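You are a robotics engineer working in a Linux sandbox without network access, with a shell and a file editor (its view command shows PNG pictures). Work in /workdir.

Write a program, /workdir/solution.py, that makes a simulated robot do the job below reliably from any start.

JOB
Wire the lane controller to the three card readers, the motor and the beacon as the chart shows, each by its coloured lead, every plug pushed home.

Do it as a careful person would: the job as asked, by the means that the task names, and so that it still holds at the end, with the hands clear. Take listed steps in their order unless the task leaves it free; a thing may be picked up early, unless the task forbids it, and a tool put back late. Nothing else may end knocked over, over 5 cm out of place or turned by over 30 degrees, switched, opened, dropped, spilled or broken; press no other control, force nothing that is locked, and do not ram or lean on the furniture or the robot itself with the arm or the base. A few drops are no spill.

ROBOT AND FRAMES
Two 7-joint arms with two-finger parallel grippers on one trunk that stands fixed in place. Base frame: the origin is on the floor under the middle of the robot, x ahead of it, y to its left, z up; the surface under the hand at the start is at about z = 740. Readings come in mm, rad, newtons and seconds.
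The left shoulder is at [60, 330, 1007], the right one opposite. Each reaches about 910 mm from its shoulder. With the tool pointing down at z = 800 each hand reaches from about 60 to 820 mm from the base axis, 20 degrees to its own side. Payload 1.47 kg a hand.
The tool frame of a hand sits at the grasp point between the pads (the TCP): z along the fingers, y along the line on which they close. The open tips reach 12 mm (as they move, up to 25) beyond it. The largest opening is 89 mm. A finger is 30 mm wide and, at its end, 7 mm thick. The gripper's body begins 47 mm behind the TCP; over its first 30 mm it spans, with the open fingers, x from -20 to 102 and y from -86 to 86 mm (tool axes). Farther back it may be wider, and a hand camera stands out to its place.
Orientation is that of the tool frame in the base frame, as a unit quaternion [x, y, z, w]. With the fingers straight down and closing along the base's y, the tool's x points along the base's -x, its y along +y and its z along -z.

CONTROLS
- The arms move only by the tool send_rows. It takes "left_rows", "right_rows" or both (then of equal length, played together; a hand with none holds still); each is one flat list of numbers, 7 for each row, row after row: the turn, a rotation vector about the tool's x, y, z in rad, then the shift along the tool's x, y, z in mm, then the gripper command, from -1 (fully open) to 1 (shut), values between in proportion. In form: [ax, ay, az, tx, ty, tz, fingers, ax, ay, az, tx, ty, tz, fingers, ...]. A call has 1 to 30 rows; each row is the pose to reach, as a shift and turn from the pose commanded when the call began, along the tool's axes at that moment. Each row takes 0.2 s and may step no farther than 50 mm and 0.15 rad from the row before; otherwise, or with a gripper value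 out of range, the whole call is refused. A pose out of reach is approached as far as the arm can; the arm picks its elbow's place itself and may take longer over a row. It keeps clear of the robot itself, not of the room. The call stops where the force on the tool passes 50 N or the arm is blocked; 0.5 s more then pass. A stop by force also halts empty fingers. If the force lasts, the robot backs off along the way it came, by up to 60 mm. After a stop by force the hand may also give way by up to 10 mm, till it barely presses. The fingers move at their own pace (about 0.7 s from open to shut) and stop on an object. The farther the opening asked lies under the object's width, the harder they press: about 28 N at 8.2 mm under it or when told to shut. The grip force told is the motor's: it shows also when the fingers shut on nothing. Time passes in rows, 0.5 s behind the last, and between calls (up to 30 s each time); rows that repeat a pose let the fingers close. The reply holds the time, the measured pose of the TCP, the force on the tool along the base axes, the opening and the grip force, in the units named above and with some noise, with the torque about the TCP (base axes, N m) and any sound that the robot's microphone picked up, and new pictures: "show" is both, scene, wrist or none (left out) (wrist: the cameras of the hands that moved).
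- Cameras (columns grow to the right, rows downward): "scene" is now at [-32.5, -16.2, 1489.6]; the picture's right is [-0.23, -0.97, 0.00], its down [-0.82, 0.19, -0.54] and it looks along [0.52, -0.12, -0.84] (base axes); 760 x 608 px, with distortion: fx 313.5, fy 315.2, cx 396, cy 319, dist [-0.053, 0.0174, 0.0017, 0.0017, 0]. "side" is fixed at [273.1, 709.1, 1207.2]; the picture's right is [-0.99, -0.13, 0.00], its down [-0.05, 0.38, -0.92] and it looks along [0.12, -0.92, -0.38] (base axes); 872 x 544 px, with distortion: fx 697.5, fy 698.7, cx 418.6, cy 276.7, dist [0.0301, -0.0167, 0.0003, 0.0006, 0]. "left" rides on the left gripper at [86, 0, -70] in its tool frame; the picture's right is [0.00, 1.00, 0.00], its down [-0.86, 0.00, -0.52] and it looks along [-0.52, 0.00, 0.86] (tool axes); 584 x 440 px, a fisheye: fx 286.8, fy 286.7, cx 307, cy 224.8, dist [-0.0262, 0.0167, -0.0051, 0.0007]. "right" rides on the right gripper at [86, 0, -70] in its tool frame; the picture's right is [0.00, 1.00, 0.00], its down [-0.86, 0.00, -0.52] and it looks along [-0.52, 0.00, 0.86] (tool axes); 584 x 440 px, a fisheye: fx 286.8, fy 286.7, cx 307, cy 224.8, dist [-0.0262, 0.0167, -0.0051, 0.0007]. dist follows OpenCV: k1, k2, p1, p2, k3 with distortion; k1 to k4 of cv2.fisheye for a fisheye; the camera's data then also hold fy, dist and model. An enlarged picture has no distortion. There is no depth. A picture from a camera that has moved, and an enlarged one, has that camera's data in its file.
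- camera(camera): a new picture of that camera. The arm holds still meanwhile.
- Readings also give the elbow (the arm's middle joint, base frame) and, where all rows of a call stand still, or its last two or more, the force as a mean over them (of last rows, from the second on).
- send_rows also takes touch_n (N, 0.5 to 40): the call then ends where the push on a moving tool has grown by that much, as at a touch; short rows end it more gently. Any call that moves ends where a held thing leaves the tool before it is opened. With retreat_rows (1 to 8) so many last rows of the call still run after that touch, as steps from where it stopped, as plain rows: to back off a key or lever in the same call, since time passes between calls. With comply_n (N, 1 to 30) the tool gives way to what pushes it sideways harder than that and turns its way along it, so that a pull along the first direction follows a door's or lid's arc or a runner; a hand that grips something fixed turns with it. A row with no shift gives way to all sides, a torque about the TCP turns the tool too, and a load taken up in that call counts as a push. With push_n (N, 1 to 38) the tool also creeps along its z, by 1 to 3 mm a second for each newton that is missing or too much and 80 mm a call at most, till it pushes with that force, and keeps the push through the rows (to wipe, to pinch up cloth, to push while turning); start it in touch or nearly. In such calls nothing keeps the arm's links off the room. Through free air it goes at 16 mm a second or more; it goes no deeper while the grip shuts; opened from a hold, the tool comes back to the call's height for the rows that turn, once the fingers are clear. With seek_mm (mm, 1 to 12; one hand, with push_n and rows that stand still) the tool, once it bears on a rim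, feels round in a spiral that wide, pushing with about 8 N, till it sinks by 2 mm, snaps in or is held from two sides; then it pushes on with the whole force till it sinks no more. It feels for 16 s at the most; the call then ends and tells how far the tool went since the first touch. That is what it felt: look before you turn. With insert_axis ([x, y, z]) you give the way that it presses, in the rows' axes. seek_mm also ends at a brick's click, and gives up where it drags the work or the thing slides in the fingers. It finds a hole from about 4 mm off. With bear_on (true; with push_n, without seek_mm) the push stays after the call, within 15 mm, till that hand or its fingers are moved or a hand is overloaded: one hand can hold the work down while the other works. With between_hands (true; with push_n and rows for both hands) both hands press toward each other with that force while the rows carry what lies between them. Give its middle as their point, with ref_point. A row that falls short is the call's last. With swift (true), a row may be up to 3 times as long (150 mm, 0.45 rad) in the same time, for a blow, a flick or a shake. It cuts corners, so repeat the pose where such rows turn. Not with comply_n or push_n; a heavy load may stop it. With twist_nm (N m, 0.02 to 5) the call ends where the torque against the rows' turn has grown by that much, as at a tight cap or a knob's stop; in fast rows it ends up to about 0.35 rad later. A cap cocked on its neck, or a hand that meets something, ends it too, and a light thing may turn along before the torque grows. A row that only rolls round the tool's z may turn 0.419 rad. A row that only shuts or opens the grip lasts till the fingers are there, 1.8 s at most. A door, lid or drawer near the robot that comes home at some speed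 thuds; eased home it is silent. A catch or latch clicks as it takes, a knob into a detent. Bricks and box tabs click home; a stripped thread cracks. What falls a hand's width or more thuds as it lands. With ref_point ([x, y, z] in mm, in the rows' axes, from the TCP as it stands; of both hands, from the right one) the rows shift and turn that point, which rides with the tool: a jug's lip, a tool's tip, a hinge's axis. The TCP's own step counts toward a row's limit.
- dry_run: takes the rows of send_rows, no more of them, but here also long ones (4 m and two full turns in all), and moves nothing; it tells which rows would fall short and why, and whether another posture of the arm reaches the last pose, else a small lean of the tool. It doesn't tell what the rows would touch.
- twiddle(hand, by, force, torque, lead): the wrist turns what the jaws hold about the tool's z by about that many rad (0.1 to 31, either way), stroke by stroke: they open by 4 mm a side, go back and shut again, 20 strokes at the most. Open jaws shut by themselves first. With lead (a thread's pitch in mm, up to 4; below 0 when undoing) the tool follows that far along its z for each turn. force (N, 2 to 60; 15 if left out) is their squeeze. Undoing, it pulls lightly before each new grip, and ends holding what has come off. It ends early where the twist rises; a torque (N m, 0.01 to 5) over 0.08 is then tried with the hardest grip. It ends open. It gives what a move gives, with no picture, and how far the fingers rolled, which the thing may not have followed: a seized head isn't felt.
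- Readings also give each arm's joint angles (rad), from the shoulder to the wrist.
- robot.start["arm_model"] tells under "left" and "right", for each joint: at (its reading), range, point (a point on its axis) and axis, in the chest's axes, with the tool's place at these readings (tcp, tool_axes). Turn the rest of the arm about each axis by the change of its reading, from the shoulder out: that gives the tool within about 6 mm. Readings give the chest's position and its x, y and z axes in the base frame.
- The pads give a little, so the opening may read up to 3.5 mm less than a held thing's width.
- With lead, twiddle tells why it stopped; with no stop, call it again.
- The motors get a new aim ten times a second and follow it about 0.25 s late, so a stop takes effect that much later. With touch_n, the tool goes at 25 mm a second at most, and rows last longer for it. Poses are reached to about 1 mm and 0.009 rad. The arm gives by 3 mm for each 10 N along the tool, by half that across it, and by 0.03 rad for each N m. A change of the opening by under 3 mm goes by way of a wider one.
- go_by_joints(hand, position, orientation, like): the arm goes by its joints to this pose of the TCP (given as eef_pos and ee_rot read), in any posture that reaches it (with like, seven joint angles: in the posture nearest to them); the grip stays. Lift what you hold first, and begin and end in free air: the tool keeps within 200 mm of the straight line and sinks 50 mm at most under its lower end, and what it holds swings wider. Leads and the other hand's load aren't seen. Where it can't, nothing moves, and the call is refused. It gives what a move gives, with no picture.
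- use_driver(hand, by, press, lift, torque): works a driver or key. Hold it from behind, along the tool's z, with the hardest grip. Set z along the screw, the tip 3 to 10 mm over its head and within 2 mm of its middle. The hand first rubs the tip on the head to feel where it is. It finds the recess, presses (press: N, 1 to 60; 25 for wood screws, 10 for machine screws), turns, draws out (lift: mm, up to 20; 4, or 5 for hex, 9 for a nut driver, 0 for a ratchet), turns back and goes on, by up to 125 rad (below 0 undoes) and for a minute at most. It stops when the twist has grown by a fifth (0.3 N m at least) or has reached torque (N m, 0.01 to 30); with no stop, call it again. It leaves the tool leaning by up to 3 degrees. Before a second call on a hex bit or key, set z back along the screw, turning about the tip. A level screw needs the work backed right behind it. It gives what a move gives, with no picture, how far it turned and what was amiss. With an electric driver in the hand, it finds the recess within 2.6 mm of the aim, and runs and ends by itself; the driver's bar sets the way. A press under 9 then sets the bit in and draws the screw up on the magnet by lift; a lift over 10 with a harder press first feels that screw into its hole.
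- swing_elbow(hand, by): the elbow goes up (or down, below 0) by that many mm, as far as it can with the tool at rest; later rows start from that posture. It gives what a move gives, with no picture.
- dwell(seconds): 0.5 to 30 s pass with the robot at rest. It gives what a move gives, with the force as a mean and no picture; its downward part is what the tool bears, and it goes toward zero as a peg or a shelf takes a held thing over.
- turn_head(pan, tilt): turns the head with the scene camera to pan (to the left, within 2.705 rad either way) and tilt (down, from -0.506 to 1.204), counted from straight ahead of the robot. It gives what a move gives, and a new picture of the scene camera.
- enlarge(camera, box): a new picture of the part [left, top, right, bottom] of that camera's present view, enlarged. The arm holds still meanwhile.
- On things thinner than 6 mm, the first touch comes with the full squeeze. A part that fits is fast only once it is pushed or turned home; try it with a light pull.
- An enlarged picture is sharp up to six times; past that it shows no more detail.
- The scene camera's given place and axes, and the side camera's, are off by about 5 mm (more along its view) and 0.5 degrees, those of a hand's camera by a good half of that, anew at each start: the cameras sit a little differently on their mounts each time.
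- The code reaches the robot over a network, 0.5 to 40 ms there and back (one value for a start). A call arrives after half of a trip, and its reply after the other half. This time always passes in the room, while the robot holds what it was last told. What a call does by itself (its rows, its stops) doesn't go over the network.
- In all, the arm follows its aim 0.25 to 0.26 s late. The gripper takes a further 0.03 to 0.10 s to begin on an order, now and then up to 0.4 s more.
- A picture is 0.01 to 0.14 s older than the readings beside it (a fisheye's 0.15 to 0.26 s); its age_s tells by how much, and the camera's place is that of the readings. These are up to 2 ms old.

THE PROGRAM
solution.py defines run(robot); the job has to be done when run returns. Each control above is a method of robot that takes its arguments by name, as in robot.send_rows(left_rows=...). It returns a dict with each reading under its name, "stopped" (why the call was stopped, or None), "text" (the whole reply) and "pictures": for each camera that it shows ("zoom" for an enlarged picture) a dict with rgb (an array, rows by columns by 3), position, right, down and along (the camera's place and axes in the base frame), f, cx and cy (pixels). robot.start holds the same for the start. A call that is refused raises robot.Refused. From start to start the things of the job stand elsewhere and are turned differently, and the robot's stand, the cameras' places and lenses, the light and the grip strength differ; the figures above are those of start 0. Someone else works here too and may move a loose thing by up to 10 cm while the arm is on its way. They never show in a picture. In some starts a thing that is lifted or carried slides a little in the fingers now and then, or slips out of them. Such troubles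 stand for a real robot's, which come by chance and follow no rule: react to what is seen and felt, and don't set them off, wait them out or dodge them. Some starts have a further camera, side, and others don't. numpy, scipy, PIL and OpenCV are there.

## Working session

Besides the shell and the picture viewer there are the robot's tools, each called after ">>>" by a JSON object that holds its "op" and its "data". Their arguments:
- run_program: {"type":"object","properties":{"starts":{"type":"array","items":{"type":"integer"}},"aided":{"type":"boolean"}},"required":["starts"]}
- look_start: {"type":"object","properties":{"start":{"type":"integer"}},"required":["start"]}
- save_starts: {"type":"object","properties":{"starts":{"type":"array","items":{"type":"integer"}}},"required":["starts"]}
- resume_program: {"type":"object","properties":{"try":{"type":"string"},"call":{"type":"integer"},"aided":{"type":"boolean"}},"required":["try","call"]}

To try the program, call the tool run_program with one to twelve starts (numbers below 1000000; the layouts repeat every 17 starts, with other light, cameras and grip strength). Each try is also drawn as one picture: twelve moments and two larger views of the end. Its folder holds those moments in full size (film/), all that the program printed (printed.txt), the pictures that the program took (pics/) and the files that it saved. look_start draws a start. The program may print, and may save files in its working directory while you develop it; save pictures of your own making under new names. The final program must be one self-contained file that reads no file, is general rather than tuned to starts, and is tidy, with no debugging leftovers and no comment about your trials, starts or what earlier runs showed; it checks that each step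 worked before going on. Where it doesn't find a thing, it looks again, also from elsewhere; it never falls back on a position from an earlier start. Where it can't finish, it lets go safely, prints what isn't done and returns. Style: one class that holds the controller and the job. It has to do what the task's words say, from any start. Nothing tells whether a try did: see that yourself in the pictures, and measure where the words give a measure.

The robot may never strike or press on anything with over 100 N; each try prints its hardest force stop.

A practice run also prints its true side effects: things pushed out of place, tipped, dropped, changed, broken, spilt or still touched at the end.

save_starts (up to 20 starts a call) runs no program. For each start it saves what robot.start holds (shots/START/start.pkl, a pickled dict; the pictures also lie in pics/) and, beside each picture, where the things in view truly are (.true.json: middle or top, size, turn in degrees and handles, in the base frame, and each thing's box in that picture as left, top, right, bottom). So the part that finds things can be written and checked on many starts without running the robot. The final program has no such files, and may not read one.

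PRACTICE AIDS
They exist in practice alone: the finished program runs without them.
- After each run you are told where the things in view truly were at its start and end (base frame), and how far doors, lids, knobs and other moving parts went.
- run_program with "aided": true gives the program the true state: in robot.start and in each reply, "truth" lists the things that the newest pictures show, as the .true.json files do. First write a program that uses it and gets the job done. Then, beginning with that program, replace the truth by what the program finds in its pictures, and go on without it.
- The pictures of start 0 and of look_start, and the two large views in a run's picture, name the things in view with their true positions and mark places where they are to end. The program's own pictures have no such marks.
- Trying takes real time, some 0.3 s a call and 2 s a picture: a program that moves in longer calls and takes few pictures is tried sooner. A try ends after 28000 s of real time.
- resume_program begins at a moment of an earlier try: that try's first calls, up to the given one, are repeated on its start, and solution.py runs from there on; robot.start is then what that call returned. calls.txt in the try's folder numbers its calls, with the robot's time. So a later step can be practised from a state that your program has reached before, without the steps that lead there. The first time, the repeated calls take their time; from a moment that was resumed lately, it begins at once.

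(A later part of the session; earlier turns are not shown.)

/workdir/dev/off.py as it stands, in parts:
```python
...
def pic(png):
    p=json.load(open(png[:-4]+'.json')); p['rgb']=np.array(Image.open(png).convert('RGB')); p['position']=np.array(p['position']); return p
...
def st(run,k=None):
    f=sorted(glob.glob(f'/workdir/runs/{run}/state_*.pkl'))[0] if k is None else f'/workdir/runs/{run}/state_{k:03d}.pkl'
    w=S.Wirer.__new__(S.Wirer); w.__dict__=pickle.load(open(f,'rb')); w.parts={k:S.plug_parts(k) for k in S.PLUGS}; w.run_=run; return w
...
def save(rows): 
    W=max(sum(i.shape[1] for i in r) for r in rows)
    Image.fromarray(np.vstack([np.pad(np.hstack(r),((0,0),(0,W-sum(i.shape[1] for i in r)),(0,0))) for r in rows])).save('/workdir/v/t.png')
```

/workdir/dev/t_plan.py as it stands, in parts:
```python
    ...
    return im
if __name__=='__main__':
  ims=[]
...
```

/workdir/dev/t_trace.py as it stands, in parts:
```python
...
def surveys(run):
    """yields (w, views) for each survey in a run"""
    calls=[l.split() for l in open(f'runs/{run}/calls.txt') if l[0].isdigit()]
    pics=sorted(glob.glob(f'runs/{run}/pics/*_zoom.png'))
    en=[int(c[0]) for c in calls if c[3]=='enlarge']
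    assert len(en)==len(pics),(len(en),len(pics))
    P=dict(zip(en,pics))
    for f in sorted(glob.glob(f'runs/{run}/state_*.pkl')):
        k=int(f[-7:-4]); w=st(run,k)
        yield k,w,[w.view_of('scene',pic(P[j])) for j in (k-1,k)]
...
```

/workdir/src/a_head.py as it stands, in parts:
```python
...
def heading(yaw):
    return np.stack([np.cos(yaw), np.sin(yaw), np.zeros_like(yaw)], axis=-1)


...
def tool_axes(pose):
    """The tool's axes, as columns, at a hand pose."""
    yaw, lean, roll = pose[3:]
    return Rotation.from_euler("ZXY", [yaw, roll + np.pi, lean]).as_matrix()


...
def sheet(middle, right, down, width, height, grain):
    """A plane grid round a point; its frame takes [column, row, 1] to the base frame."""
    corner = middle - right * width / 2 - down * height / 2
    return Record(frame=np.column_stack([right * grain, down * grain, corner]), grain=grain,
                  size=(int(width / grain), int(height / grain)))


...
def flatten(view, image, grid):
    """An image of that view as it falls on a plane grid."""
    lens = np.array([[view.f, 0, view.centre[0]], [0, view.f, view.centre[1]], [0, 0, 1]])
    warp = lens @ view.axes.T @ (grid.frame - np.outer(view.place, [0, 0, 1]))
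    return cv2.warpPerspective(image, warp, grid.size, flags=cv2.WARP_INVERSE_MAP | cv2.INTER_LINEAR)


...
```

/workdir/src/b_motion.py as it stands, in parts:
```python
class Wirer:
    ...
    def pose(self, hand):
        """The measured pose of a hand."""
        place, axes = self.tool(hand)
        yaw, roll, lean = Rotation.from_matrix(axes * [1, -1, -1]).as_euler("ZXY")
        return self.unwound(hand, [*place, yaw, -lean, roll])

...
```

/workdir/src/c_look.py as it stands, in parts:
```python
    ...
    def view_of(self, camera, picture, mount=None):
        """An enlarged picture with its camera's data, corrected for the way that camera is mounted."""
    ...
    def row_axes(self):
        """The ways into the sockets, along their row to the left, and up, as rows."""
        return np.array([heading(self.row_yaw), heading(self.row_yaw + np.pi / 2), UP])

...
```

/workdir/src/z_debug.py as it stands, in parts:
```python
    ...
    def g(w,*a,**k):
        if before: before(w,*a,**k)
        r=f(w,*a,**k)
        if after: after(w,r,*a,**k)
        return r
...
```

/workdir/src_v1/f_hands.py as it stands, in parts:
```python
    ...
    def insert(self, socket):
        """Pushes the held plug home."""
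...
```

```bash
cd /workdir; grep -v '^      \. ' runs/016_start0/log.txt | cut -c1-230 | head -150
```

```text
#30 t51 survey wired 0000000000
#30 t51 TOW yellow [511.8 -77.7 747.  273.8   0.    0. ] fit 0.90 cr 0 left at [508.   -6.1 743.  458.4] grip [509.5  -8.6 769.3 661.4  20.1   0. ] to [451.2   4.9 769.3 -81.6  20.1   0. ] cost 160 cpu 0.4
Setback: the left hand has no room there.
#37 t73 survey wired 0000000000
#37 t73 TOW yellow [511.8 -77.6 747.  273.8   0.    0. ] fit 0.91 cr 0 left at [510.6 -24.  743.  458.4] grip [508.6 -22.4 769.8 681.4  31.5   0. ] to [453.  -21.6 769.8 -81.6  31.5   0. ] cost 164 cpu 0.4
   #43 t90 took 2.5 miss [-0.1 -0.6  0.7 -0.2  0.2 -0.2] [0.0, -0.3, -0.3]
   #48 go_by_joints REFUSED it found no way there; nothing moved
#57 t122 survey wired 0000000000
#57 t122 WIRE orange [ 451.5 -182.2  747.    53.4    0.     0. ] fit 0.88 cr 0 -> 8 right 0.26
   propped fit orange [ 451.7 -182.1  748.    53.4    5.1    0. ] fit 0.91 cr 0
   #61 t129 inspected orange [ 451.7 -182.1  747.    53.4    0.     0. ] fit 0.91 cr 0
   #65 t136 took 13.8 miss [ 0.5 -0.2 -0.7  0.  -0.2  0.1] [0.4, -0.7, -0.6]
   held [ 0.3 -0.8  0.   0.2  5.5  0. ] fit 0.89
      TRUE carried [-0.   0.2  0. ] 90
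   snap stopped in row 15  [': [6.3, -0.2, 0.9]']
   #71 t154 pushed [-0.5  0.2  1.5  0.3  2.2  0. ]
#82 t174 survey wired 0000000010
#82 t174 WIRE orange [ 419.6 -172.6  747.    65.7    0.     0. ] fit 0.88 cr 0 -> 7 right 0.26
   propped fit orange [ 419.6 -172.6  747.8   66.4    5.     0. ] fit 0.91 cr 0
   #86 t182 inspected orange [ 419.6 -172.6  747.    66.4    0.     0. ] fit 0.91 cr 0
   #90 t188 took 13.9 miss [ 0.6 -0.5 -0.  -0.4  0.3  0.1] [-0.6, -0.3, 0.3]
   held [ 0.2 -0.7  0.  -0.1  5.5  0. ] fit 0.90
      TRUE carried [ 0.3 -0.1  0.4] 90
   snap stopped in row 15  [': [7.5, -0.3, 1.2]']
   #96 t204 pushed [-0.   0.1  0.7  0.2  2.5  0. ]
#107 t223 survey wired 0000000110
#107 t223 WIRE blue [396.   11.3 747.  294.    0.    0. ] fit 0.92 cr 0 -> 0 left 0.26
   propped fit blue [395.8  11.6 747.6 293.2   3.4   0. ] fit 0.93 cr 0
   #111 t230 inspected blue [395.8  11.6 747.  293.2   0.    0. ] fit 0.93 cr 0
   #115 t237 took 16.1 miss [ 0.2 -0.  -0.1 -0.1  0.2 -0.2] [0.5, -0.8, -0.1]
   held [ 0.3 -0.8  0.   0.1 -1.7  0. ] fit 0.86
      TRUE carried [0.  0.1 0.7] 90
   snap stopped in row 29  ['h: [6.9, 0.0, 1.3]']
   #121 t262 pushed [0.4 1.2 0.6 0.  2.5 0. ]
#132 t282 survey wired 1000000110
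#132 t282 WIRE blue [359.3  -4.1 747.  293.7   0.    0. ] fit 0.87 cr 149 -> 5 right 0.26
   propped fit blue [358.4  -4.3 747.8 293.4   3.9   0. ] fit 0.89 cr 0
   #136 t290 inspected blue [358.4  -4.3 747.  293.4   0.    0. ] fit 0.89 cr 151
Setback: a lead lies across or beside a blue plug.
#147 t310 survey wired 1000000110
#147 t310 TOW blue [359.3  -4.3 747.  293.6   0.    0. ] fit 0.87 cr 151 left at [338.7  45.4 743.  473.6] grip [336.6  50.3 768.6 473.6  14.9   0. ] to [316.8 218.  768.6 102.1  14.9   0. ] cost 151 cpu 0.5
Setback: the blue lead doesn't lie free where it was to be pinched.
#160 t338 survey wired 1000000110
#160 t338 TOW blue [359.3  -4.1 747.  293.7   0.    0. ] fit 0.87 cr 145 left at [331.7  62.3 743.  469.1] grip [333.5  57.3 768.6 649.1  14.9   0. ] to [315.2 225.3 768.6 -82.4  14.9   0. ] cost 169 cpu 0.6
Setback: the blue lead doesn't lie free where it was to be pinched.
#173 t363 survey wired 1000000110
#173 t363 WIRE blue [359.3  -4.2 747.  293.6   0.    0. ] fit 0.87 cr 149 -> 5 left 0.26
   propped fit blue [359.   -4.  747.  293.4   3.8   0. ] fit 0.88 cr 0
   #177 t371 inspected blue [359.   -4.  747.  293.4   0.    0. ] fit 0.88 cr 144
Setback: a lead lies across or beside a blue plug.
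#188 t392 survey wired 1000000110
#188 t392 WIRE yellow [464.2 -74.4 747.  250.    0.    0. ] fit 0.66 cr 373 -> 1 left 0.26
   propped fit yellow [472.3 -66.3 775.  409.6   4.3   0. ] fit 0.68 cr 0
Setback: a yellow plug doesn't lie on the table.
#205 t429 survey wired 1000000110
#205 t429 WIRE yellow [455.2 -31.4 747.  636.3   0.    0. ] fit 0.66 cr 100 -> 3 right 0.26
Setback: a yellow plug isn't where it was seen.
#218 t457 survey wired 1000000110
#218 t457 WIRE red [ 367.3 -234.1  747.    77.4    0.     0. ] fit 0.90 cr 0 -> 9 right 0.26
   propped fit red [ 367.2 -234.2  747.4   78.6    4.7    0. ] fit 0.92 cr 0
   #222 t465 inspected red [ 367.2 -234.2  747.    78.6    0.     0. ] fit 0.92 cr 0
   #226 t471 took 13.7 miss [-0.   0.  -0.3  0.   0.3  0. ] [0.9, 0.9, 0.3]
   held [ 1.  -0.6  0.   0.5  1.3  0. ] fit 0.86
      TRUE carried [0.7 0.2 0.2] 90
   snap stopped in row 14  ['h: [9.1, 0.0, 2.6]']
   #232 t494 pushed [-1.   0.3  1.5 -0.   2.   0. ]
#243 t513 survey wired 1000000111
#243 t513 WIRE red [ 328.2 -230.   747.    81.     0.     0. ] fit 0.90 cr 0 -> 6 right 0.26
   propped fit red [ 328.  -230.1  746.7   82.1    5.     0. ] fit 0.91 cr 0
   #247 t520 inspected red [ 328.  -230.1  747.    82.1    0.     0. ] fit 0.91 cr 0
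   #251 t527 took 14.0 miss [-0.2  0.8 -0.6 -0.3  0.2  0.3] [-0.6, 1.0, 1.1]
   held [ 0.8 -0.9 -0.   0.3  3.8  0. ] fit 0.89
      TRUE carried [0.2 0.  0.3] 90
   snap stopped in row 16  ['h: [6.6, 0.2, 0.9]']
   #257 t547 pushed [ 0.1  0.4  0.7 -0.   1.7  0. ]
#268 t566 survey wired 1000001111
#268 t566 WIRE blue [359.3  -4.4 747.  293.6   0.    0. ] fit 0.87 cr 149 -> 5 right 0.26
   propped fit blue [358.6  -4.3 747.  293.5   3.6   0. ] fit 0.91 cr 0
   #272 t574 inspected blue [358.6  -4.3 747.  293.5   0.    0. ] fit 0.91 cr 152
Setback: a lead lies across or beside a blue plug.
#283 t593 survey wired 1000001111
#283 t593 TOW blue [359.3  -4.1 747.  293.6   0.    0. ] fit 0.87 cr 149 left at [338.7  45.6 743.  473.6] grip [336.6  50.4 768.6 473.6  14.9   0. ] to [316.8 218.  768.6 102.1  14.9   0. ] cost 151 cpu 0.5
Setback: the blue lead doesn't lie free where it was to be pinched.
#296 t623 survey wired 1000001111
#296 t623 TOW blue [359.3  -4.2 747.  293.6   0.    0. ] fit 0.87 cr 149 left at [331.9  62.2 743.  473.7] grip [334.   57.3 768.6 653.7  14.9   0. ] to [315.7 225.3 768.6 -77.8  14.9   0. ] cost 169 cpu 0.3
Setback: the blue lead doesn't lie free where it was to be pinched.
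#309 t648 survey wired 1000001111
#309 t648 WIRE blue [359.3  -4.2 747.  293.6   0.    0. ] fit 0.88 cr 149 -> 5 left 0.26
   propped fit blue [359.2  -3.9 747.1 293.3   3.7   0. ] fit 0.90 cr 0
   #313 t655 inspected blue [359.2  -3.9 747.  293.3   0.    0. ] fit 0.90 cr 147
Setback: a lead lies across or beside a blue plug.
#324 t674 survey wired 1000001111
#324 t674 WIRE yellow [464.  -74.4 747.  249.9   0.    0. ] fit 0.66 cr 369 -> 1 left 0.26
   propped fit yellow [463.7 -78.8 754.5 224.9  10.6   0. ] fit 0.66 cr 0
   #328 t683 inspected yellow [463.7 -78.8 754.5 224.9  10.6   0. ] fit 0.66 cr 313
Setback: a lead lies across or beside a yellow plug.
#339 t704 survey wired 1000001111
#339 t704 WIRE yellow [456.3 -30.2 747.  640.1   0.    0. ] fit 0.66 cr 100 -> 3 right 0.26
Setback: a yellow plug isn't where it was seen.
#352 t732 survey wired 1000001111
#352 t732 TOW yellow [464.3 -74.5 747.  249.3   0.    0. ] fit 0.66 cr 375 left at [472.9  55.4 743.  447.6] grip [473.2  60.7 768.6 447.6  14.9   0. ] to [477.4 113.4 768.6  87.6  14.9   0. ] cost 189 cpu 0.4
   #358 t745 took 2.5 miss [-0.4  1.1  0.2 -0.4  0.3  0.3] [0.0, 0.1, 0.7]
#364 t757 survey wired 1000001111
#364 t757 WIRE yellow [470.9 -23.1 747.  264.4   0.    0. ] fit 0.81 cr 283 -> 1 left 0.26
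   propped fit yellow [472.  -22.1 748.  266.1   3.2   0. ] fit 0.80 cr 0
   #368 t767 inspected yellow [472.  -22.1 747.  266.1   0.    0. ] fit 0.80 cr 157
Setback: a lead lies across or beside a yellow plug.
#373 t774 survey wired 1000001111
#373 t774 WIRE yellow [456.2 -44.1 747.  274.9   0.    0. ] fit 0.83 cr 124 -> 3 right 0.26
   propped fit yellow [455.6 -44.5 746.6 275.4   5.5   0. ] fit 0.87 cr 0
   #377 t784 inspected yellow [455.6 -44.5 747.  275.4   0.    0. ] fit 0.87 cr 182
Setback: a lead lies across or beside a yellow plug.
#382 t790 survey wired 1000001111
#382 t790 TOW yellow [471.  -23.2 747.  264.4   0.    0. ] fit 0.81 cr 284 left at [476.3  30.5 743.  449. ] grip [476.2  25.2 768.6 629.   14.9   0. ] to [459.7  68.5 768.6 -91.1  14.9   0. ] cost 116 cpu 0.4
   #388 t806 took 3.4 miss [ 0.3  0.   0.4  0.4 -0.  -0.2] [-0.4, -0.9, -0.2]
#394 t817 survey wired 1000001111
#394 t817 WIRE yellow [461.   18.6 747.  268.3   0.    0. ] fit 0.84 cr 219 -> 1 left 0.26
   propped fit yellow [461.9  19.8 747.9 269.1   4.1   0. ] fit 0.90 cr 0
   #398 t827 inspected yellow [461.9  19.8 747.  269.1   0.    0. ] fit 0.90 cr 93
Setback: a lead lies across or beside a yellow plug.
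#403 t834 survey wired 1000001111
#403 t834 WIRE yellow [447.9  -9.  747.  280.7   0.    0. ] fit 0.84 cr 104 -> 3 right 0.26
   propped fit yellow [447.3  -9.3 747.6 281.    3.9   0. ] fit 0.91 cr 0
   #407 t844 inspected yellow [447.3  -9.3 747.  281.    0.    0. ] fit 0.91 cr 125
Setback: a lead lies across or beside a yellow plug.
#412 t851 survey wired 1000001111
#412 t851 TOW yellow [460.9  18.7 747.  268.3   0.    0. ] fit 0.84 cr 224 left at [463.   72.5 743.  452.9] grip [463.3  67.2 768.6 632.9  14.9   0. ] to [456.7 124.7 768.6 -87.1  14.9   0. ] cost 97 cpu 0.3
   #418 t866 took 3.2 miss [-0.3  0.4 -0.2  0.1 -0.   0. ] [0.0, -0.5, 0.3]
#424 t877 survey wired 1000001111
#424 t877 WIRE yellow [460.   75.5 747.  270.3   0.    0. ] fit 0.91 cr 0 -> 1 left 0.26
   propped fit yellow [460.4  76.2 747.7 269.7   3.7   0. ] fit 0.92 cr 0
   #428 t887 inspected yellow [460.4  76.2 747.  269.7   0.    0. ] fit 0.92 cr 1
   !#430 send_rows stopped in row 8 (left hand): the force on the tool changed by as much as was asked; the commanded pose now lies on the row's line, as far along as th [] [([0.3, 0.7, 0.9], 23.7)] []
Setback: the left hand met something.
#435 t899 survey wired 1000001111
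#435 t899 WIRE yellow [442.2  23.6 747.  288.1   0.    0. ] fit 0.91 cr 0 -> 3 right 0.26
   propped fit yellow [441.6  23.8 747.2 287.5   4.2   0. ] fit 0.90 cr 0
   #439 t909 inspected yellow [441.6  23.8 747.  287.5   0.    0. ] fit 0.90 cr 0
   #443 t916 took 15.9 miss [ 0.  -0.6 -0.4  0.  -0.  -0.1] [0.1, 0.0, 0.5]
   held [-0.3 -0.9 -0.  -0.   1.6  0. ] fit 0.91
      TRUE carried [-0.1 -0.1  0.2] 90
   snap stopped in row 19  ['h: [6.3, 0.1, 0.7]']
   #449 t933 pushed [0.3 0.5 0.9 0.1 1.8 0. ]
#455 t943 survey wired 1001001111
#455 t943 WIRE yellow [521.7  40.6 747.  320.4   0.    0. ] fit 0.91 cr 0 -> 1 left 0.26
   propped fit yellow [521.9  41.2 748.4 320.1   6.3   0. ] fit 0.90 cr 0
   #459 t952 inspected yellow [521.9  41.2 747.  320.1   0.    0. ] fit 0.90 cr 0
   #463 t959 took 16.0 miss [-0.3  0.5  0.5 -0.1 -0.2 -0.1] [0.3, -0.2, -0.2]
   held [ 0.1 -1.1 -0.   0.2  0.4  0. ] fit 0.91
      TRUE carried [ 0.  -0.3 -0. ] 90
```

```bash
cd /workdir && cat > dev/steps.py <<'EOF'
"""python3 dev/steps.py RUN [first last] : top views of each survey with the step taken"""
import sys; sys.path.insert(0,'dev')
from off import *
import re
def load(run):
    calls=[l.split() for l in open(f'runs/{run}/calls.txt') if l[0].isdigit()]
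    pics=sorted(glob.glob(f'runs/{run}/pics/*_zoom.png'))
    out=[]
    for f in sorted(glob.glob(f'runs/{run}/state_*.pkl')):
        k=int(f[-7:-4]); w=st(run,k)
        sc=[i for i,(n,c) in enumerate(w.zooms) if c=='scene'][-2:]
        out.append((k,w,[pics[i] for i in sc]))
    return out
def zoom(run,n):
    w=st(run,int(sorted(glob.glob(f'runs/{run}/state_*.pkl'))[-1][-7:-4]))
    pics=sorted(glob.glob(f'runs/{run}/pics/*_zoom.png'))
    return [(c,pics[i]) for i,(m,c) in enumerate(w.zooms) if m==n][0]
def top(w,views,g=1.6,W=1000,H=400):
    mid=np.array([*w.row_middle[:2],743.])-160*w.row_axes[0]
    grid=S.sheet(mid,-w.row_axes[1],-w.row_axes[0],W,H,g)
    a,b=[S.flatten(v,v.rgb,grid) for v in views]
    im=np.where(cv2.erode(a.any(2).astype(np.uint8),np.ones((3,3)))[...,None]>0,a,b)
    inv=np.linalg.pinv(grid.frame[:,:2])
    return np.ascontiguousarray(im),lambda p:((np.array(p)[...,:3]-grid.frame[:,2])@inv.T)
def vec(s): return np.array([float(x) for x in s.split()])*[1,1,1,1/57.3,1/57.3,1/57.3][:len(s.split())]
def fingers(im,px,g,c):
    for sg in (1,-1):
        P=g[:3]+np.array([[x,sg*y,24.5] for x,y in ((-15,12),(15,12),(15,19),(-15,19))])@S.tool_axes(g).T
        cv2.polylines(im,[np.round(px(P)).astype(np.int32)],True,c,1,cv2.LINE_AA)
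if __name__=='__main__':
    run=sys.argv[1]; L=open(f'runs/{run}/log.txt').read().split('\n'); ims=[]
    all_=load(run)
    idx=[int(x) for x in sys.argv[2].split(',')] if len(sys.argv)>2 and ',' in sys.argv[2] else range(int(sys.argv[2]),int(sys.argv[3])) if len(sys.argv)>3 else range(len(all_))
    for i in idx:
        if i>=len(all_): break
        k,w,pp=all_[i]; views=[w.view_of('scene',pic(p)) for p in pp]
        im,px=top(w,views); I=lambda p:tuple(np.round(px(p)).astype(int))
        for p in w.plugs:
            if not p.socket: cv2.line(im,I(p.pose),I(p.pose[:3]+30*S.heading(p.pose[3])),(0,0,0),1,cv2.LINE_AA)
        for l in L:
            if l.startswith(f'#{k} ') and (' TOW ' in l or ' WIRE ' in l):
                V=[vec(s) for s in re.findall(r'\[([^\]]*)\]',l)]
                cv2.circle(im,I(V[0]),13,(255,0,255),1,cv2.LINE_AA)
                if ' TOW ' in l:
                    fingers(im,px,V[2],(255,0,255)); fingers(im,px,V[3],(0,255,255)); cv2.arrowedLine(im,I(V[2]),I(V[3]),(0,255,255),1,cv2.LINE_AA)
        cv2.putText(im,f'{i} #{k}',(5,240),0,0.6,(255,0,255),1); ims.append(im)
    save([ims[i:i+3] for i in range(0,len(ims),3)])
EOF
rm -f v/t.png; python3 dev/steps.py 016_start0 0 15
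```

```text
(no output)
```

View /workdir/v/t.png

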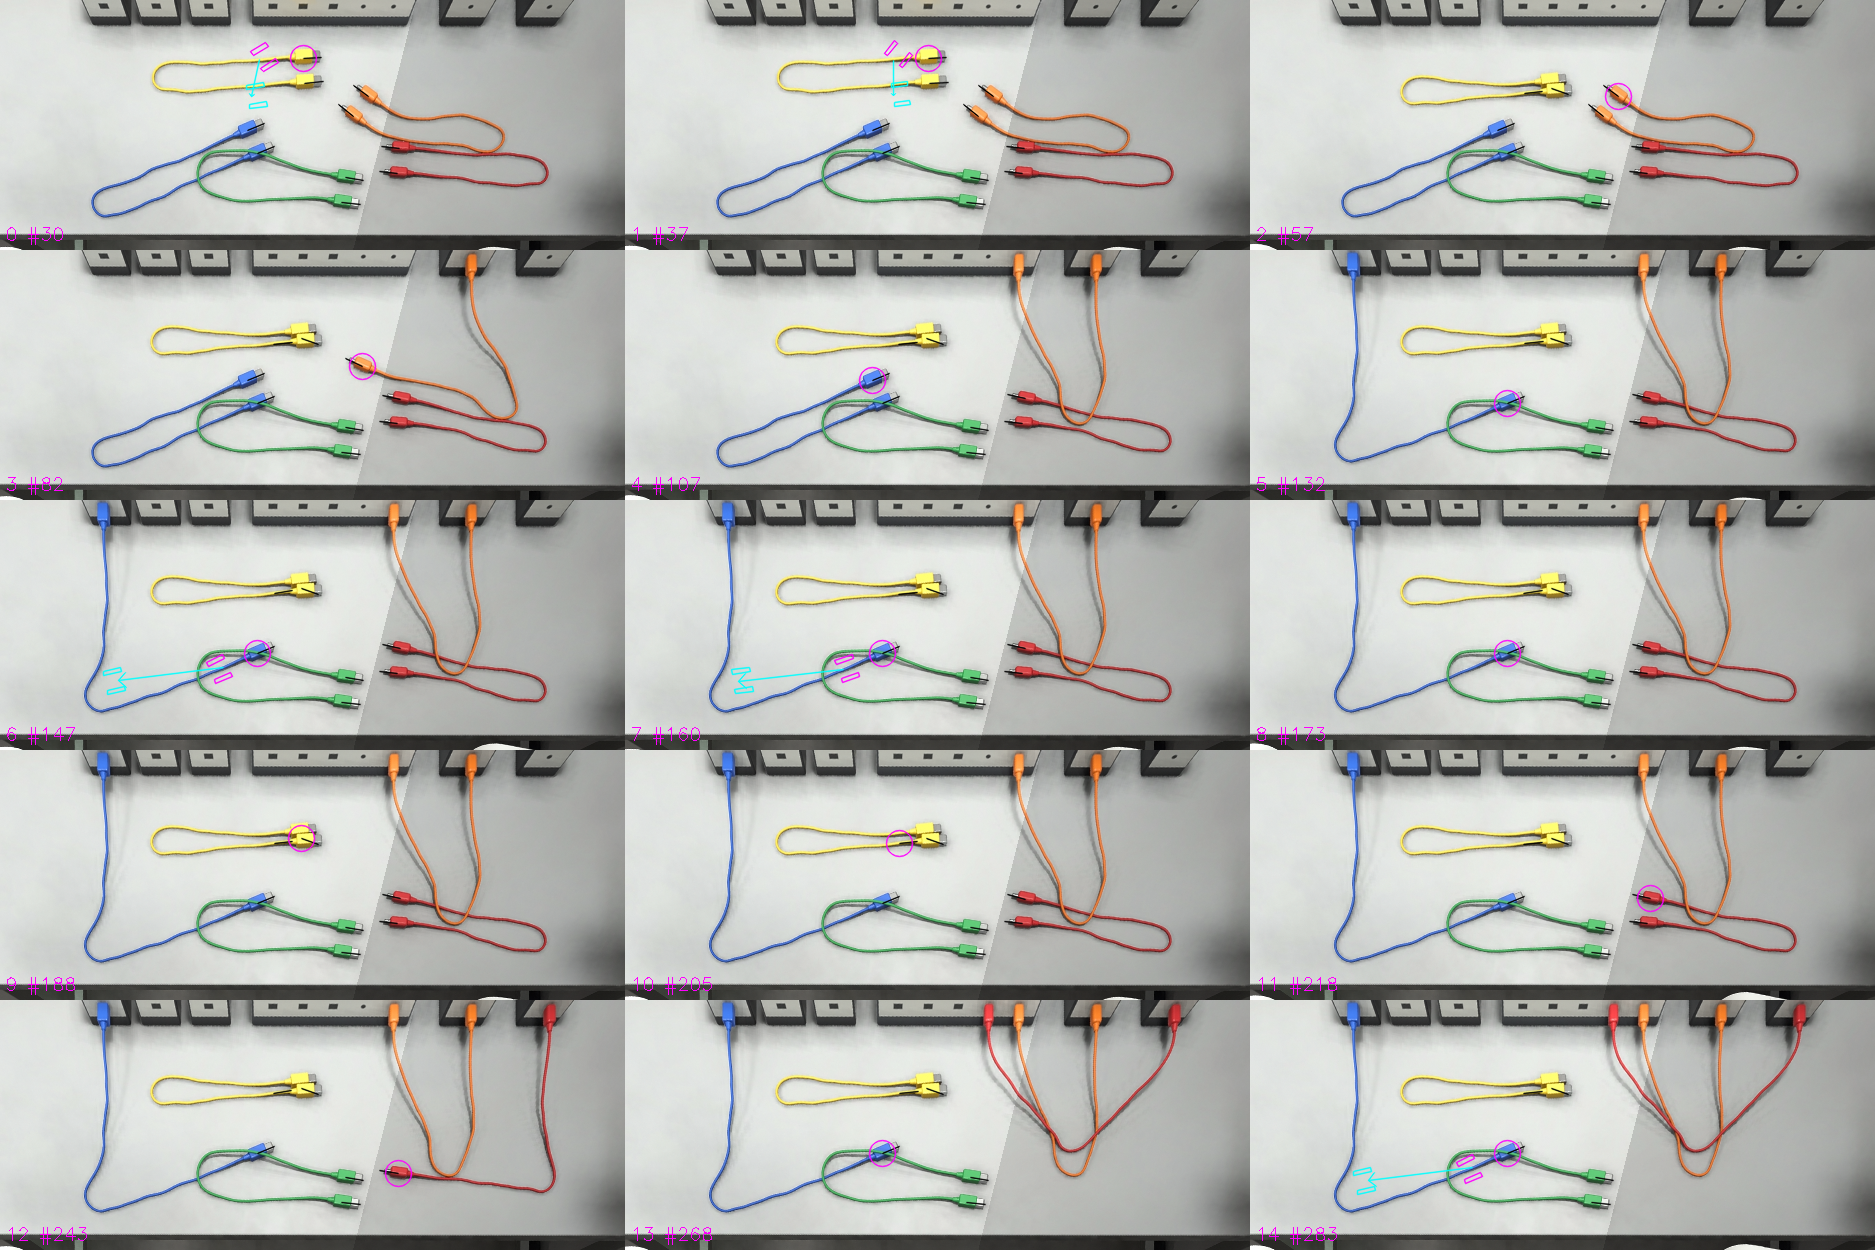

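```bash
cd /workdir && cat > dev/lg.sh <<'EOF'
#!/bin/bash
# compact log
grep -v '^      \. \|propped fit\|^   held \|TRUE carried\|^   snap\| pushed \| survey ' runs/$1/log.txt | sed -E 's/ +/ /g; s/\[ /[/g; s/\.[0-9]+ / /g; s/ 0\. 0\. \]/]/; s/: the force on the tool changed by as much as was asked.*as th/ touch/; s/t[0-9]+ //' | cut -c1-170
EOF
chmod +x dev/lg.sh; dev/lg.sh 016_start9 | head -90; rm -f v/t.png; python3 dev/steps.py 016_start9 0 15
```

```text
#34 TOW orange [584 -130 747. 119] fit 0 cr 0 right at [575 -362 743. 129.7] grip [578 -364 769 332 20 0. ] to [365 -428 769 -84 20 0. ] cost 452 cpu 0.4
 #40 took 3 miss [0. -0 -0 0 0 -0.1] [-0.5, 0.2, 0.0]
#47 TOW yellow [561 30 747. 275] fit 0 cr 2 left at [559 84 743. 460. ] grip [560 82 769 663. 20 0. ] to [529 148 769 -80. 20 0. ] cost 193 cpu 0.4
 #53 took 3 miss [-0 -0 0 0 -0 -0.1] [0.1, -1.1, 0.4]
#59 TOW blue [555 -63 747. 243] fit 0 cr 0 left at [555 -14. 743. 510.9] grip [560. -16 768 690 14 0. ] to [508 -23. 768 -29 14 0. ] cost 104 cpu 0.4
 #65 took 2 miss [0 -0 -0 0 0. 0.1] [-0.5, -0.4, 0.9]
 !#66 send_rows stopped in row 14 (left hand): the force on the tool changed by as much as was asked; the commanded pose now lies on the row's line, as far along as t [] 
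Setback: the left hand didn't get there: stopped in row 14 (left hand) touche tool got.
#71 WIRE yellow [544 94 747. 273] fit 0 cr 0 -> 1 left 0.26
 #75 inspected yellow [544 95 747. 273.] fit 0 cr 1
 #79 took 15 miss [0 -1 0 0 -0 0. ] [0.0, -0.1, -0.1]
#90 WIRE yellow [519. 39 747. 295.] fit 0 cr 0 -> 3 left 0.26
 #94 inspected yellow [518 39 747. 294] fit 0 cr 1
 #98 took 15 miss [0 0. 0 -0. -0 0.1] [-0.7, 0.0, -0.5]
#110 WIRE orange [525 -243. 747. 72] fit 0 cr 0 -> 8 right 0.26
 #114 inspected orange [526 -242 747. 72] fit 0 cr 0
 #118 took 13 miss [0 0. -0 0 0 -0.3] [-1.0, -0.7, -0.1]
#130 WIRE orange [493. -206 747. 72] fit 0 cr 0 -> 7 right 0.26
 #134 inspected orange [494 -205 747. 73] fit 0 cr 0
 !#136 send_rows stopped in row 8 (right hand): the force on the tool changed by as much as was asked; the commanded pose now lies on the row's line, as far along as t []
 #138 took 13 miss [-0 0. 0 0 -0 -0.2] [0.0, 0.7, -0.1]
#149 WIRE blue [505 -78 747. 239.] fit 0 cr 124 -> 0 left 0.26
 #153 inspected blue [504 -78 747. 242] fit 0 cr 133
Setback: a lead lies across or beside a blue plug.
#158 WIRE blue [502 -48 747. 238] fit 0 cr 173 -> 5 right 0.26
 #163 inspected blue [501 -47 747. 236] fit 0 cr 223
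Setback: a lead lies across or beside a blue plug.
#168 TOW blue [505 -78 747. 238] fit 0 cr 124 left at [442 95 743. 446.5] grip [443. 100 768 446 14 0. ] to [427 151 768 86 14 0. ] cost 248 cpu 0.6
 #174 took 3 miss [-0 -0. 0 0 0 0.3] [-0.1, 0.3, 0.1]
#180 WIRE blue [490 -28 747. 245] fit 0 cr 217 -> 0 left 0.26
 #184 inspected blue [490 -28 747. 240] fit 0 cr 274
Setback: a lead lies across or beside a blue plug.
#189 WIRE red [389. -136 747. 64] fit 0 cr 0 -> 6 right 0.26
 #193 inspected red [390 -136 747. 65] fit 0 cr 0
 #197 took 14 miss [0 -0 -0 -0 -0 -0.1] [0.0, 0.8, 0.3]
#213 WIRE red [427. -151 747. 68] fit 0 cr 96 -> 9 right 0.26
 #217 inspected red [428 -151. 747. 68] fit 0 cr 164
Setback: a lead lies across or beside a red plug.
#226 TOW red [427. -151 747. 68] fit 0 cr 97 right at [408 -202. 743. 243.5] grip [408 -199 769 446 20 0. ] to [361. -328 769 63 20 0. ] cost 147 cpu 0.6
 #232 took 3 miss [1. -0 0 0 -0 -0.1] [0.2, -0.7, -0.5]
 !#234 send_rows stopped in row 3 (right hand): the force on the tool changed by as much as was asked; the commanded pose now lies on the row's line, as far along as t []
Setback: the right hand didn't get there: stopped in row 3 (right hand) touche tool got.
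 !#237 send_rows ['heard: pop'] [([0.1, -0.9, 0.3], 23.9)] []
#241 WIRE orange [495 -395 747. 326] fit 0 cr 0 -> 8 right 0.26
 #245 inspected orange [495 -396 747. 326] fit 0 cr 0
 #249 took 13 miss [0 -0 -0 0 0. -0.1] [0.4, 0.4, -0.6]
#260 WIRE orange [597 -162 779 0.] fit 0 cr 0 IN -> 7 right 0.26
 #262 inspected orange [597 -163 779 3.] fit 0 cr 11
 #266 took 14 miss [-0 0 -0 -0. 0 0.2] [-0.4, 2.1, 0.0]
 !#267 send_rows stopped in row 30 (right hand): it sank and bears again, or is held from two sides; the commanded pose is now the measured one [] [([-0.4, 1.8, 0.0], 14.
 !#268 send_rows ['heard: pop'] [([-0.3, 0.6, -0.1], 14.0)] []
#278 WIRE red [467 -254 747. 6] fit 0 cr 194 -> 9 right 0.26
 #282 inspected red [467 -254 747. 6] fit 0 cr 224
Setback: a lead lies across or beside a red plug.
#288 TOW red [467 -254 747. 6] fit 0 cr 193 left at [361 -189 743. 99.1] grip [360 -184 768 99 14 0. ] to [357 5 768 64 14 0. ] cost 309 cpu 0.5
 !#289 send_rows ['left hand out of reach, approached as far as the arm can: row 15 (row 15: the arm is stretched; short by 17 mm and 0 rad)'] [([-0.1, -0.3, 0.1], 24.3)]
Setback: the left hand didn't get there: it fell short.
 !#291 send_rows ['left hand out of reach, approached as far as the arm can: row 1 (row 1: the arm is stretched; short by 11 mm and 0 rad)'] [([0.4, 0.3, 0.8], 24.3)] []
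#299 TOW red [467 -254 747. 6] fit 0 cr 195 left at [357 -172 743. 99. ] grip [358 -177 768 279 14 0. ] to [427 33 768 -126 14 0. ] cost 347 cpu 0.5
 #305 took 2 miss [-0 0 0 -0.] [0.1, 0.6, 1.2]
#313 WIRE red [391. -114 747. 293.] fit 0 cr 0 -> 9 right 0.26
 #317 inspected red [390 -114 747. 292] fit 0 cr 0
 #321 took 14 miss [-0. -0 0 0 -0 -0.3] [0.2, 0.4, 0.1]
#333 WIRE blue [509. 12 747. 244] fit 0 cr 48 -> 5 right 0.26
 !#334 send_rows ['right hand out of reach, approached as far as the arm can: row 17 (row 17: the arm is stretched; short by 13 mm and 0 rad)'] [([0.5, -0.8, 0.1], 24.0)]
Setback: the right hand didn't get there: it fell short.
 !#336 send_rows ['right hand out of reach, approached as far as the arm can: row 1 (row 1: the arm is stretched; short by 11 mm and 0 rad)'] [([0.8, 0.5, -0.3], 24.0)] [
#339 WIRE blue [517. -6 747. 436] fit 0 cr 150 -> 5 right 0.26
Setback: a blue plug doesn't lie on the table.
#350 TOW blue [514 -14 747. 229] fit 0 cr 173 left at [401 122 743. 482.4] grip [404 120 769 685 20 0. ] to [488 284 769 -92. 20 0. ] cost 411 cpu 0.8
 #356 took 2 miss [-0 -0 0 -0 0 -0.2] [0.1, -0.1, 1.2]
#363 WIRE blue [496 129 747. 205] fit 0 cr 0 -> 5 right 0.26
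 !#365 send_rows ['right hand out of reach, approached as far as the arm can: row 9 (row 9: the arm is stretched; short by 5 mm and 0 rad)'] [([-0.5, 0.1, 1.7], 24.0)] []
Setback: the right hand didn't get there: it fell short.
 !#367 send_rows ['right hand out of reach, approached as far as the arm can: row 1 (row 1: the arm is stretched; short by 9 mm and 0 rad)'] [([0.4, 0.0, -0.1], 24.0)] []
#371 WIRE blue [498 96 747. 212] fit 0 cr 111 -> 0 left 0.26
 #376 inspected blue [498 96 747. 213] fit 0 cr 49
Setback: a lead lies across or beside a blue plug.
#381 TOW blue [498 96 747. 212] fit 0 cr 110 left at [503. 203. 743. 475.3] grip [503 200 769 632 20 0. ] to [509 257 769 -64 20 0. ] cost 203 cpu 0.6
Setback: the blue lead doesn't lie free where it was to be pinched.
#388 WIRE green [376 79 747. 279.] fit 0 cr 0 -> 2 left 0.26
 #392 inspected green [377 79 747. 278] fit 0 cr 0
 #396 took 16 miss [0 -0 0 -0 -0. 0.4] [0.2, -0.9, 0.4]
#407 WIRE green [338 77 747. 270] fit 0 cr 0 -> 4 right 0.26
Setback: a green plug isn't where it was seen.
#414 TOW green [338 77 747. 270] fit 0 cr 0 left at [340 130 743. 446. ] grip [340 125 768 626. 14 0. ] to [380 104. 768 -94. 14 0. ] cost 80 cpu 0.4
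 #420 took 2 miss [0 0 -0. 0. 0 -0.3] [0.1, -0.3, -0.2]
#426 WIRE green [376 55 747. 267.] fit 0 cr 0 -> 4 right 0.26
Setback: a green plug isn't where it was seen.
#433 TOW green [376 55 747. 267] fit 0 cr 0 left at [381 108 743. 447.1] grip [381. 103 768 627 14 0. ] to [424 89 768 -92 14 0. ] cost 84 cpu 0.3
```

View /workdir/v/t.png

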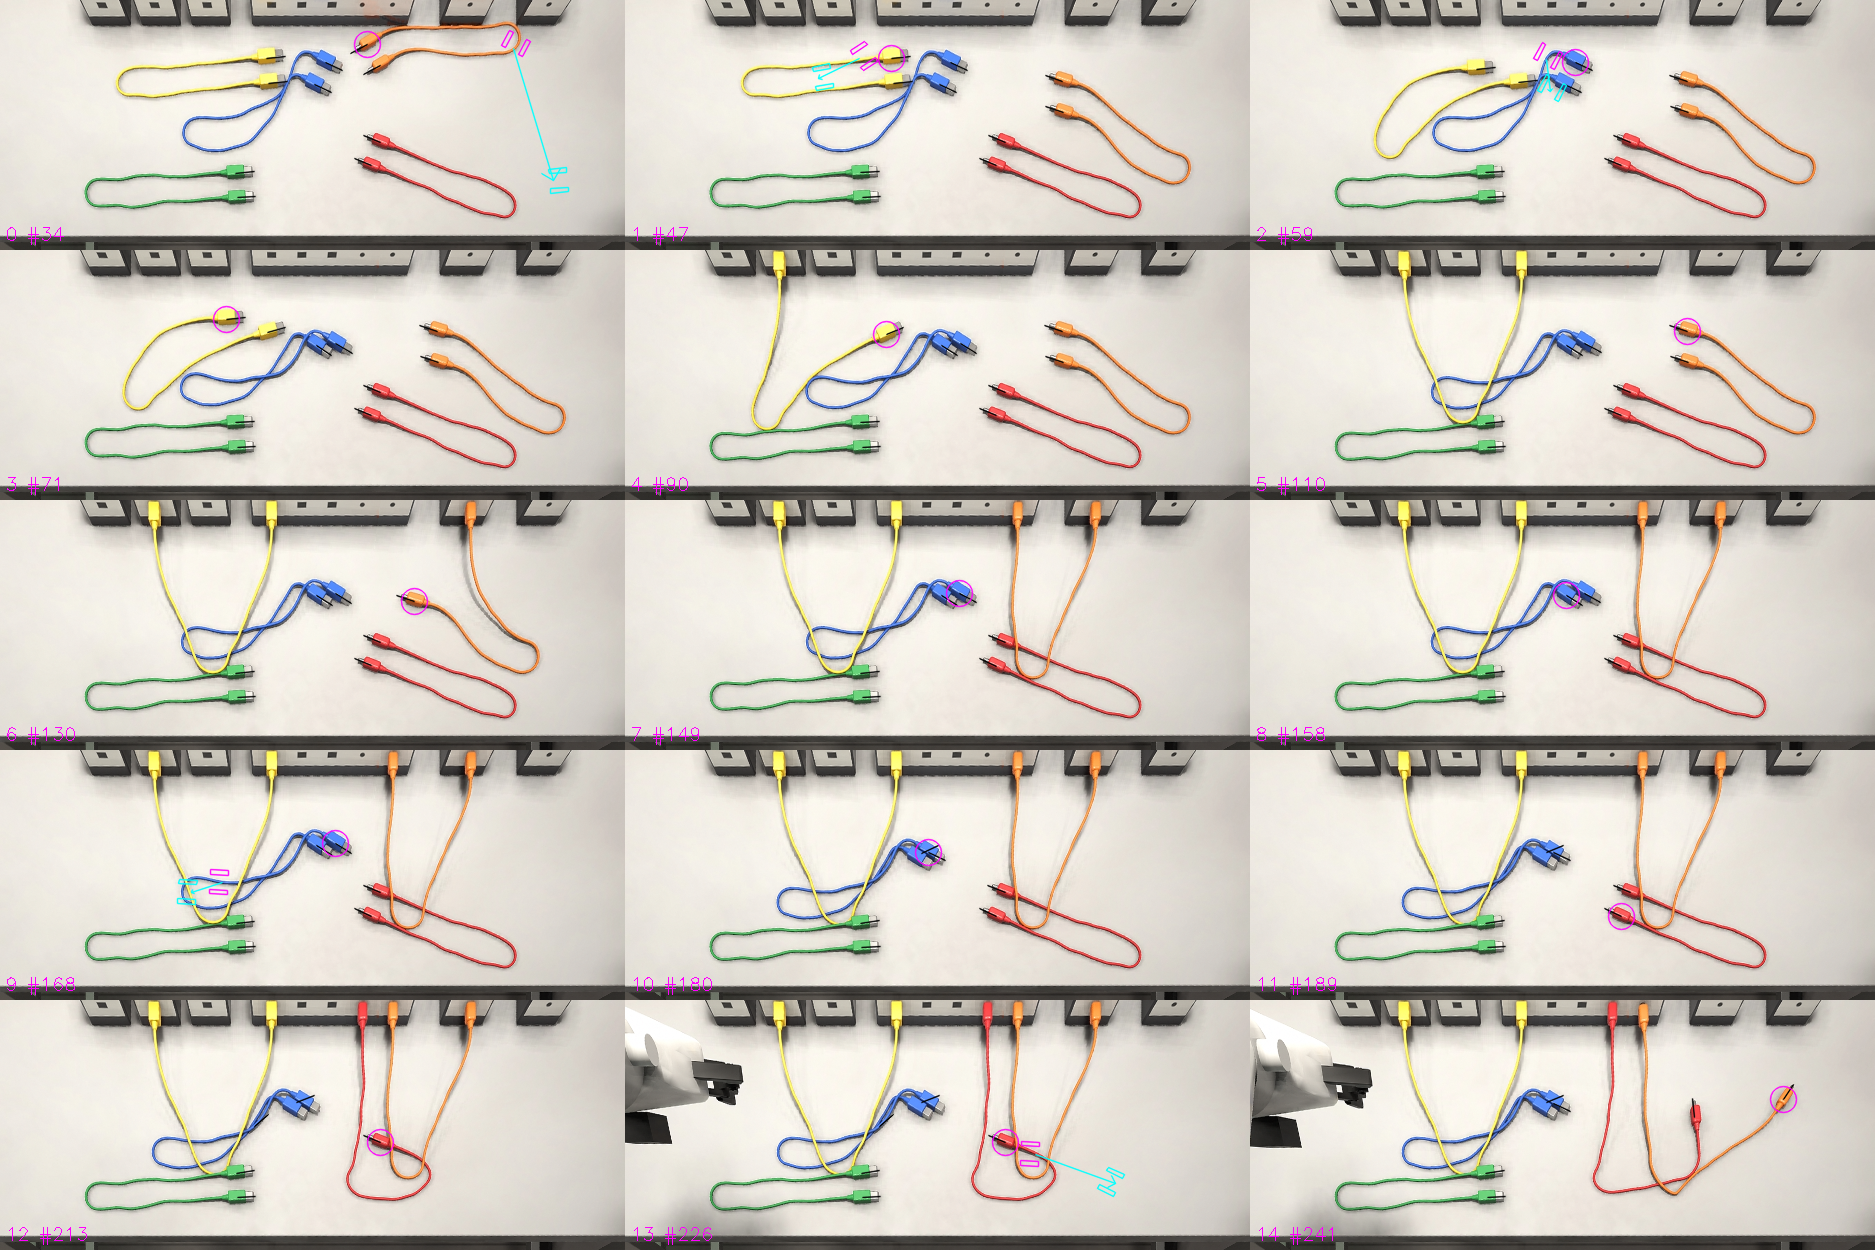

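```bash
cd /workdir && sed -i 's/s\/\\.\[0-9\]+ \/ \/g; /s\/([0-9]{2})\\.[0-9]*\/\\1\/g; /' dev/lg.sh; dev/lg.sh 016_start10 | cut -c1-140 | head -80; rm -f v/t.png; python3 dev/steps.py 016_start10 0 15
```

```text
 !#27 send_rows ['right hand out of reach, approached as far as the arm can: row 1 (row 1: joint 7 at its end (1 is at the shoulder); short 
 !#29 go_by_joints stopped (right hand): the arm was blocked (hand on something outside); the commanded pose is now the measured one [] [] [
 !#30 go_by_joints stopped (right hand): the arm was blocked; the commanded pose is now the measured one [] [] []
 !#31 go_by_joints stopped (right hand): the arm was blocked; the commanded pose is now the measured one [] [] []
 !#32 send_rows ['right hand out of reach, approached as far as the arm can: row 11 (row 11: joint 7 at its end (1 is at the shoulder); shor
 !#34 go_by_joints stopped (right hand): the arm was blocked (forearm on something outside); the commanded pose is now the measured one [] [
#38 TOW yellow [670 55 747 270] fit 0.90 cr 0 left at [671 109 743 455] grip [669 110 769 678 31 0. ] to [604 108 769 -84 31 0. ] cost 173 c
 #44 took 2.8 miss [0.8 -0.7 -0. 0.2 -0.1 -0.3] [-0.6, 0.7, -0.3]
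#51 WIRE orange [610 -47 747 117] fit 0.87 cr 0 -> 8 right 0.26
 #55 inspected orange [612 -47 747 118] fit 0.86 cr 0
 #59 took 13 miss [0.4 0.4 0.2 -0. 0.2 0. ] [1.0, 0.9, 0.0]
#70 WIRE orange [575 -69 747 95] fit 0.87 cr 0 -> 7 right 0.26
 #74 inspected orange [577 -69 747 96] fit 0.91 cr 0
 #78 took 14 miss [-0. 0.2 -0. -0.1 -0.1 -0.4] [0.1, -0.2, -0.1]
 !#87 send_rows stopped in row 13 (right hand): the arm was blocked; the commanded pose is now the measured one [] [([-1.0, 0.1, 0.2], 24)] 
#90 WIRE blue [554 199 747 289] fit 0.95 cr 0 -> 0 left 0.26
 #94 inspected blue [554 199 747 289] fit 0.83 cr 0
 #98 took 14 miss [0.2 0.8 -0.2 -0.2 -0. -0.1] [0.3, -0.2, -0.4]
Setback: a blue plug stands on its narrow side.
#103 WIRE yellow [611 50 747 312] fit 0.67 cr 365 -> 1 left 0.26
 #107 inspected yellow [618 49 747 278] fit 0.90 cr 247
Setback: a lead lies across or beside a yellow plug.
#112 WIRE yellow [598 51 747 282] fit 0.76 cr 85 -> 3 left 0.26
 #116 inspected yellow [596 51 747 277] fit 0.93 cr 153
Setback: a lead lies across or beside a yellow plug.
#121 WIRE blue [513 187 747 278] fit 0.94 cr 0 -> 5 left 0.26
 #125 inspected blue [512 186 747 279] fit 0.82 cr 0
 #129 took 13 miss [0. 0.1 0.2 0.2 0. -0. ] [-0.2, 0.9, 0.8]
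Setback: a blue plug stands on its narrow side.
#134 TOW yellow [610 50 747 312] fit 0.67 cr 386 left at [587 127 743 456] grip [586 132 768 456 14 0. ] to [565 190 768 96 14 0. ] cost 114
 !#138 send_rows stopped in row 8 (left hand) touch [] [([-0.5, 0.6, -0.1], 24)] []
 #140 took 3.5 miss [0.1 0.3 -0.3 0.1 -0.1 -0.2] [0.4, -0.1, -0.6]
 !#141 send_rows stopped in row 14 (left hand): the force on the tool changed by as much as was asked; the commanded pose now lies on the ro
Setback: the left hand didn't get there: stopped in row 14 (left hand) touche tool got.
#146 WIRE yellow [617 69 747 270] fit 0.92 cr 1 -> 1 left 0.26
 #150 inspected yellow [617 69 747 269] fit 0.92 cr 0
 #154 took 15 miss [0.2 -0.1 0.1 0. -0.3 -0.2] [0.5, -0.2, 0.2]
#165 WIRE yellow [568 226 747 293] fit 0.91 cr 126 -> 3 left 0.26
 #169 inspected yellow [569 226 747 292] fit 0.93 cr 9
 !#171 send_rows stopped in row 7 (left hand) touch [] [([0.1, -0.2, -0.7], 23)] []
Setback: the left hand met something.
#176 TOW yellow [568 226 747 292] fit 0.92 cr 45 left at [549 276 743 477] grip [546 277 769 700 31 0. ] to [569 328 769 -62 31 0. ] cost 19
 #182 took 2.7 miss [-0.2 1.7 -0.9 0.1 -0.1 -0.2] [0.1, 1.4, 2.6]
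#188 WIRE yellow [594 271 747 296] fit 0.91 cr 0 -> 3 left 0.26
 #192 inspected yellow [594 271 747 295] fit 0.93 cr 0
 #196 took 15 miss [-0.2 -0.1 0.8 -0.1 0.3 0.1] [0.9, 1.0, 0.3]
#208 WIRE red [462 31 747 56] fit 0.89 cr 0 -> 9 right 0.26
 #212 inspected red [463 30 747 56] fit 0.90 cr 0
 #216 took 14 miss [0.3 0.1 -0.7 -0.3 0.1 -0.2] [0.3, 0.4, 0.3]
#227 WIRE red [431 50 747 98] fit 0.90 cr 0 -> 6 left 0.26
 #231 inspected red [431 50 747 98] fit 0.92 cr 0
 #235 took 14 miss [-1. -0.9 0.7 0.2 0.2 0.1] [-0.3, -0.9, 1.3]
#247 TOW blue [549 194 747 296] fit 0.94 cr 0 left at [525 262 743 466] grip [523 267 768 466 14 0. ] to [487 216 772 106 14 -54] cost 110 c
 #253 took 2.9 miss [-0.2 -0.2 -0. -0.1 -0.1 -0. ] [-0.6, -0.4, -0.1]
#261 WIRE blue [528 168 747 303] fit 0.86 cr 147 -> 0 left 0.26
 #265 inspected blue [528 168 747 302] fit 0.83 cr 51
Setback: a lead lies across or beside a blue plug.
#270 WIRE green [426 256 747 260] fit 0.89 cr 0 -> 4 left 0.26
Setback: a green plug isn't where it was seen.
#277 WIRE blue [499 177 747 283] fit 0.87 cr 124 -> 5 left 0.26
 #281 inspected blue [497 176 747 279] fit 0.82 cr 99
Setback: a lead lies across or beside a blue plug.
#286 WIRE green [463 245 747 259] fit 0.91 cr 96 -> 2 left 0.26
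 #290 inspected green [462 245 747 260] fit 0.78 cr 111
Setback: a lead lies across or beside a green plug.
#295 TOW green [463 245 747 259] fit 0.90 cr 96 left at [489 356 743 430 ] grip [491 361 768 430 14 0. ] to [584 509 768 58 14 0. ] cost 216
 #301 took 3.2 miss [-0.2 -0.2 -0.6 -0.3 -0.1 -0.1] [0.2, 0.3, -1.0]
#308 WIRE blue [534 185 747 275] fit 0.92 cr 208 -> 0 left 0.26
 #312 inspected blue [534 185 747 275] fit 0.93 cr 19
Setback: a lead lies across or beside a blue plug.
#317 WIRE green [453 315 747 247] fit 0.89 cr 0 -> 4 left 0.26
 #321 inspected green [453 314 747 247] fit 0.61 cr 0
 #325 took 15 miss [0.2 -0.3 -0.1 0.] [-0.1, 0.5, 0.5]
#336 WIRE green [530 311 747 218] fit 0.90 cr 217 -> 2 left 0.26
Setback: a green plug isn't where it was seen.
#344 TOW green [530 311 747 218] fit 0.89 cr 222 left at [574 365 743 443] grip [575 368 769 420 20 0. ] to [648 459 769 83 20 0. ] cost 176
 #350 took 3.2 miss [-0.2 -0.1 0.6 -0. -0. -0. ] [-0.9, 0.1, -0.2]
#357 TOW green [641 321 747 252] fit 0.91 cr 30 left at [639 408 743 528] grip [644 407 768 708 14 0. ] to [635 362 768 -11 14 0. ] cost 308
 #363 took 3.2 miss [0.2 -0.2 -0.9 0.3 0.1 -0. ] [0.6, 0.3, 1.4]
#369 WIRE green [622 271 747 251] fit 0.91 cr 0 -> 2 left 0.26
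```

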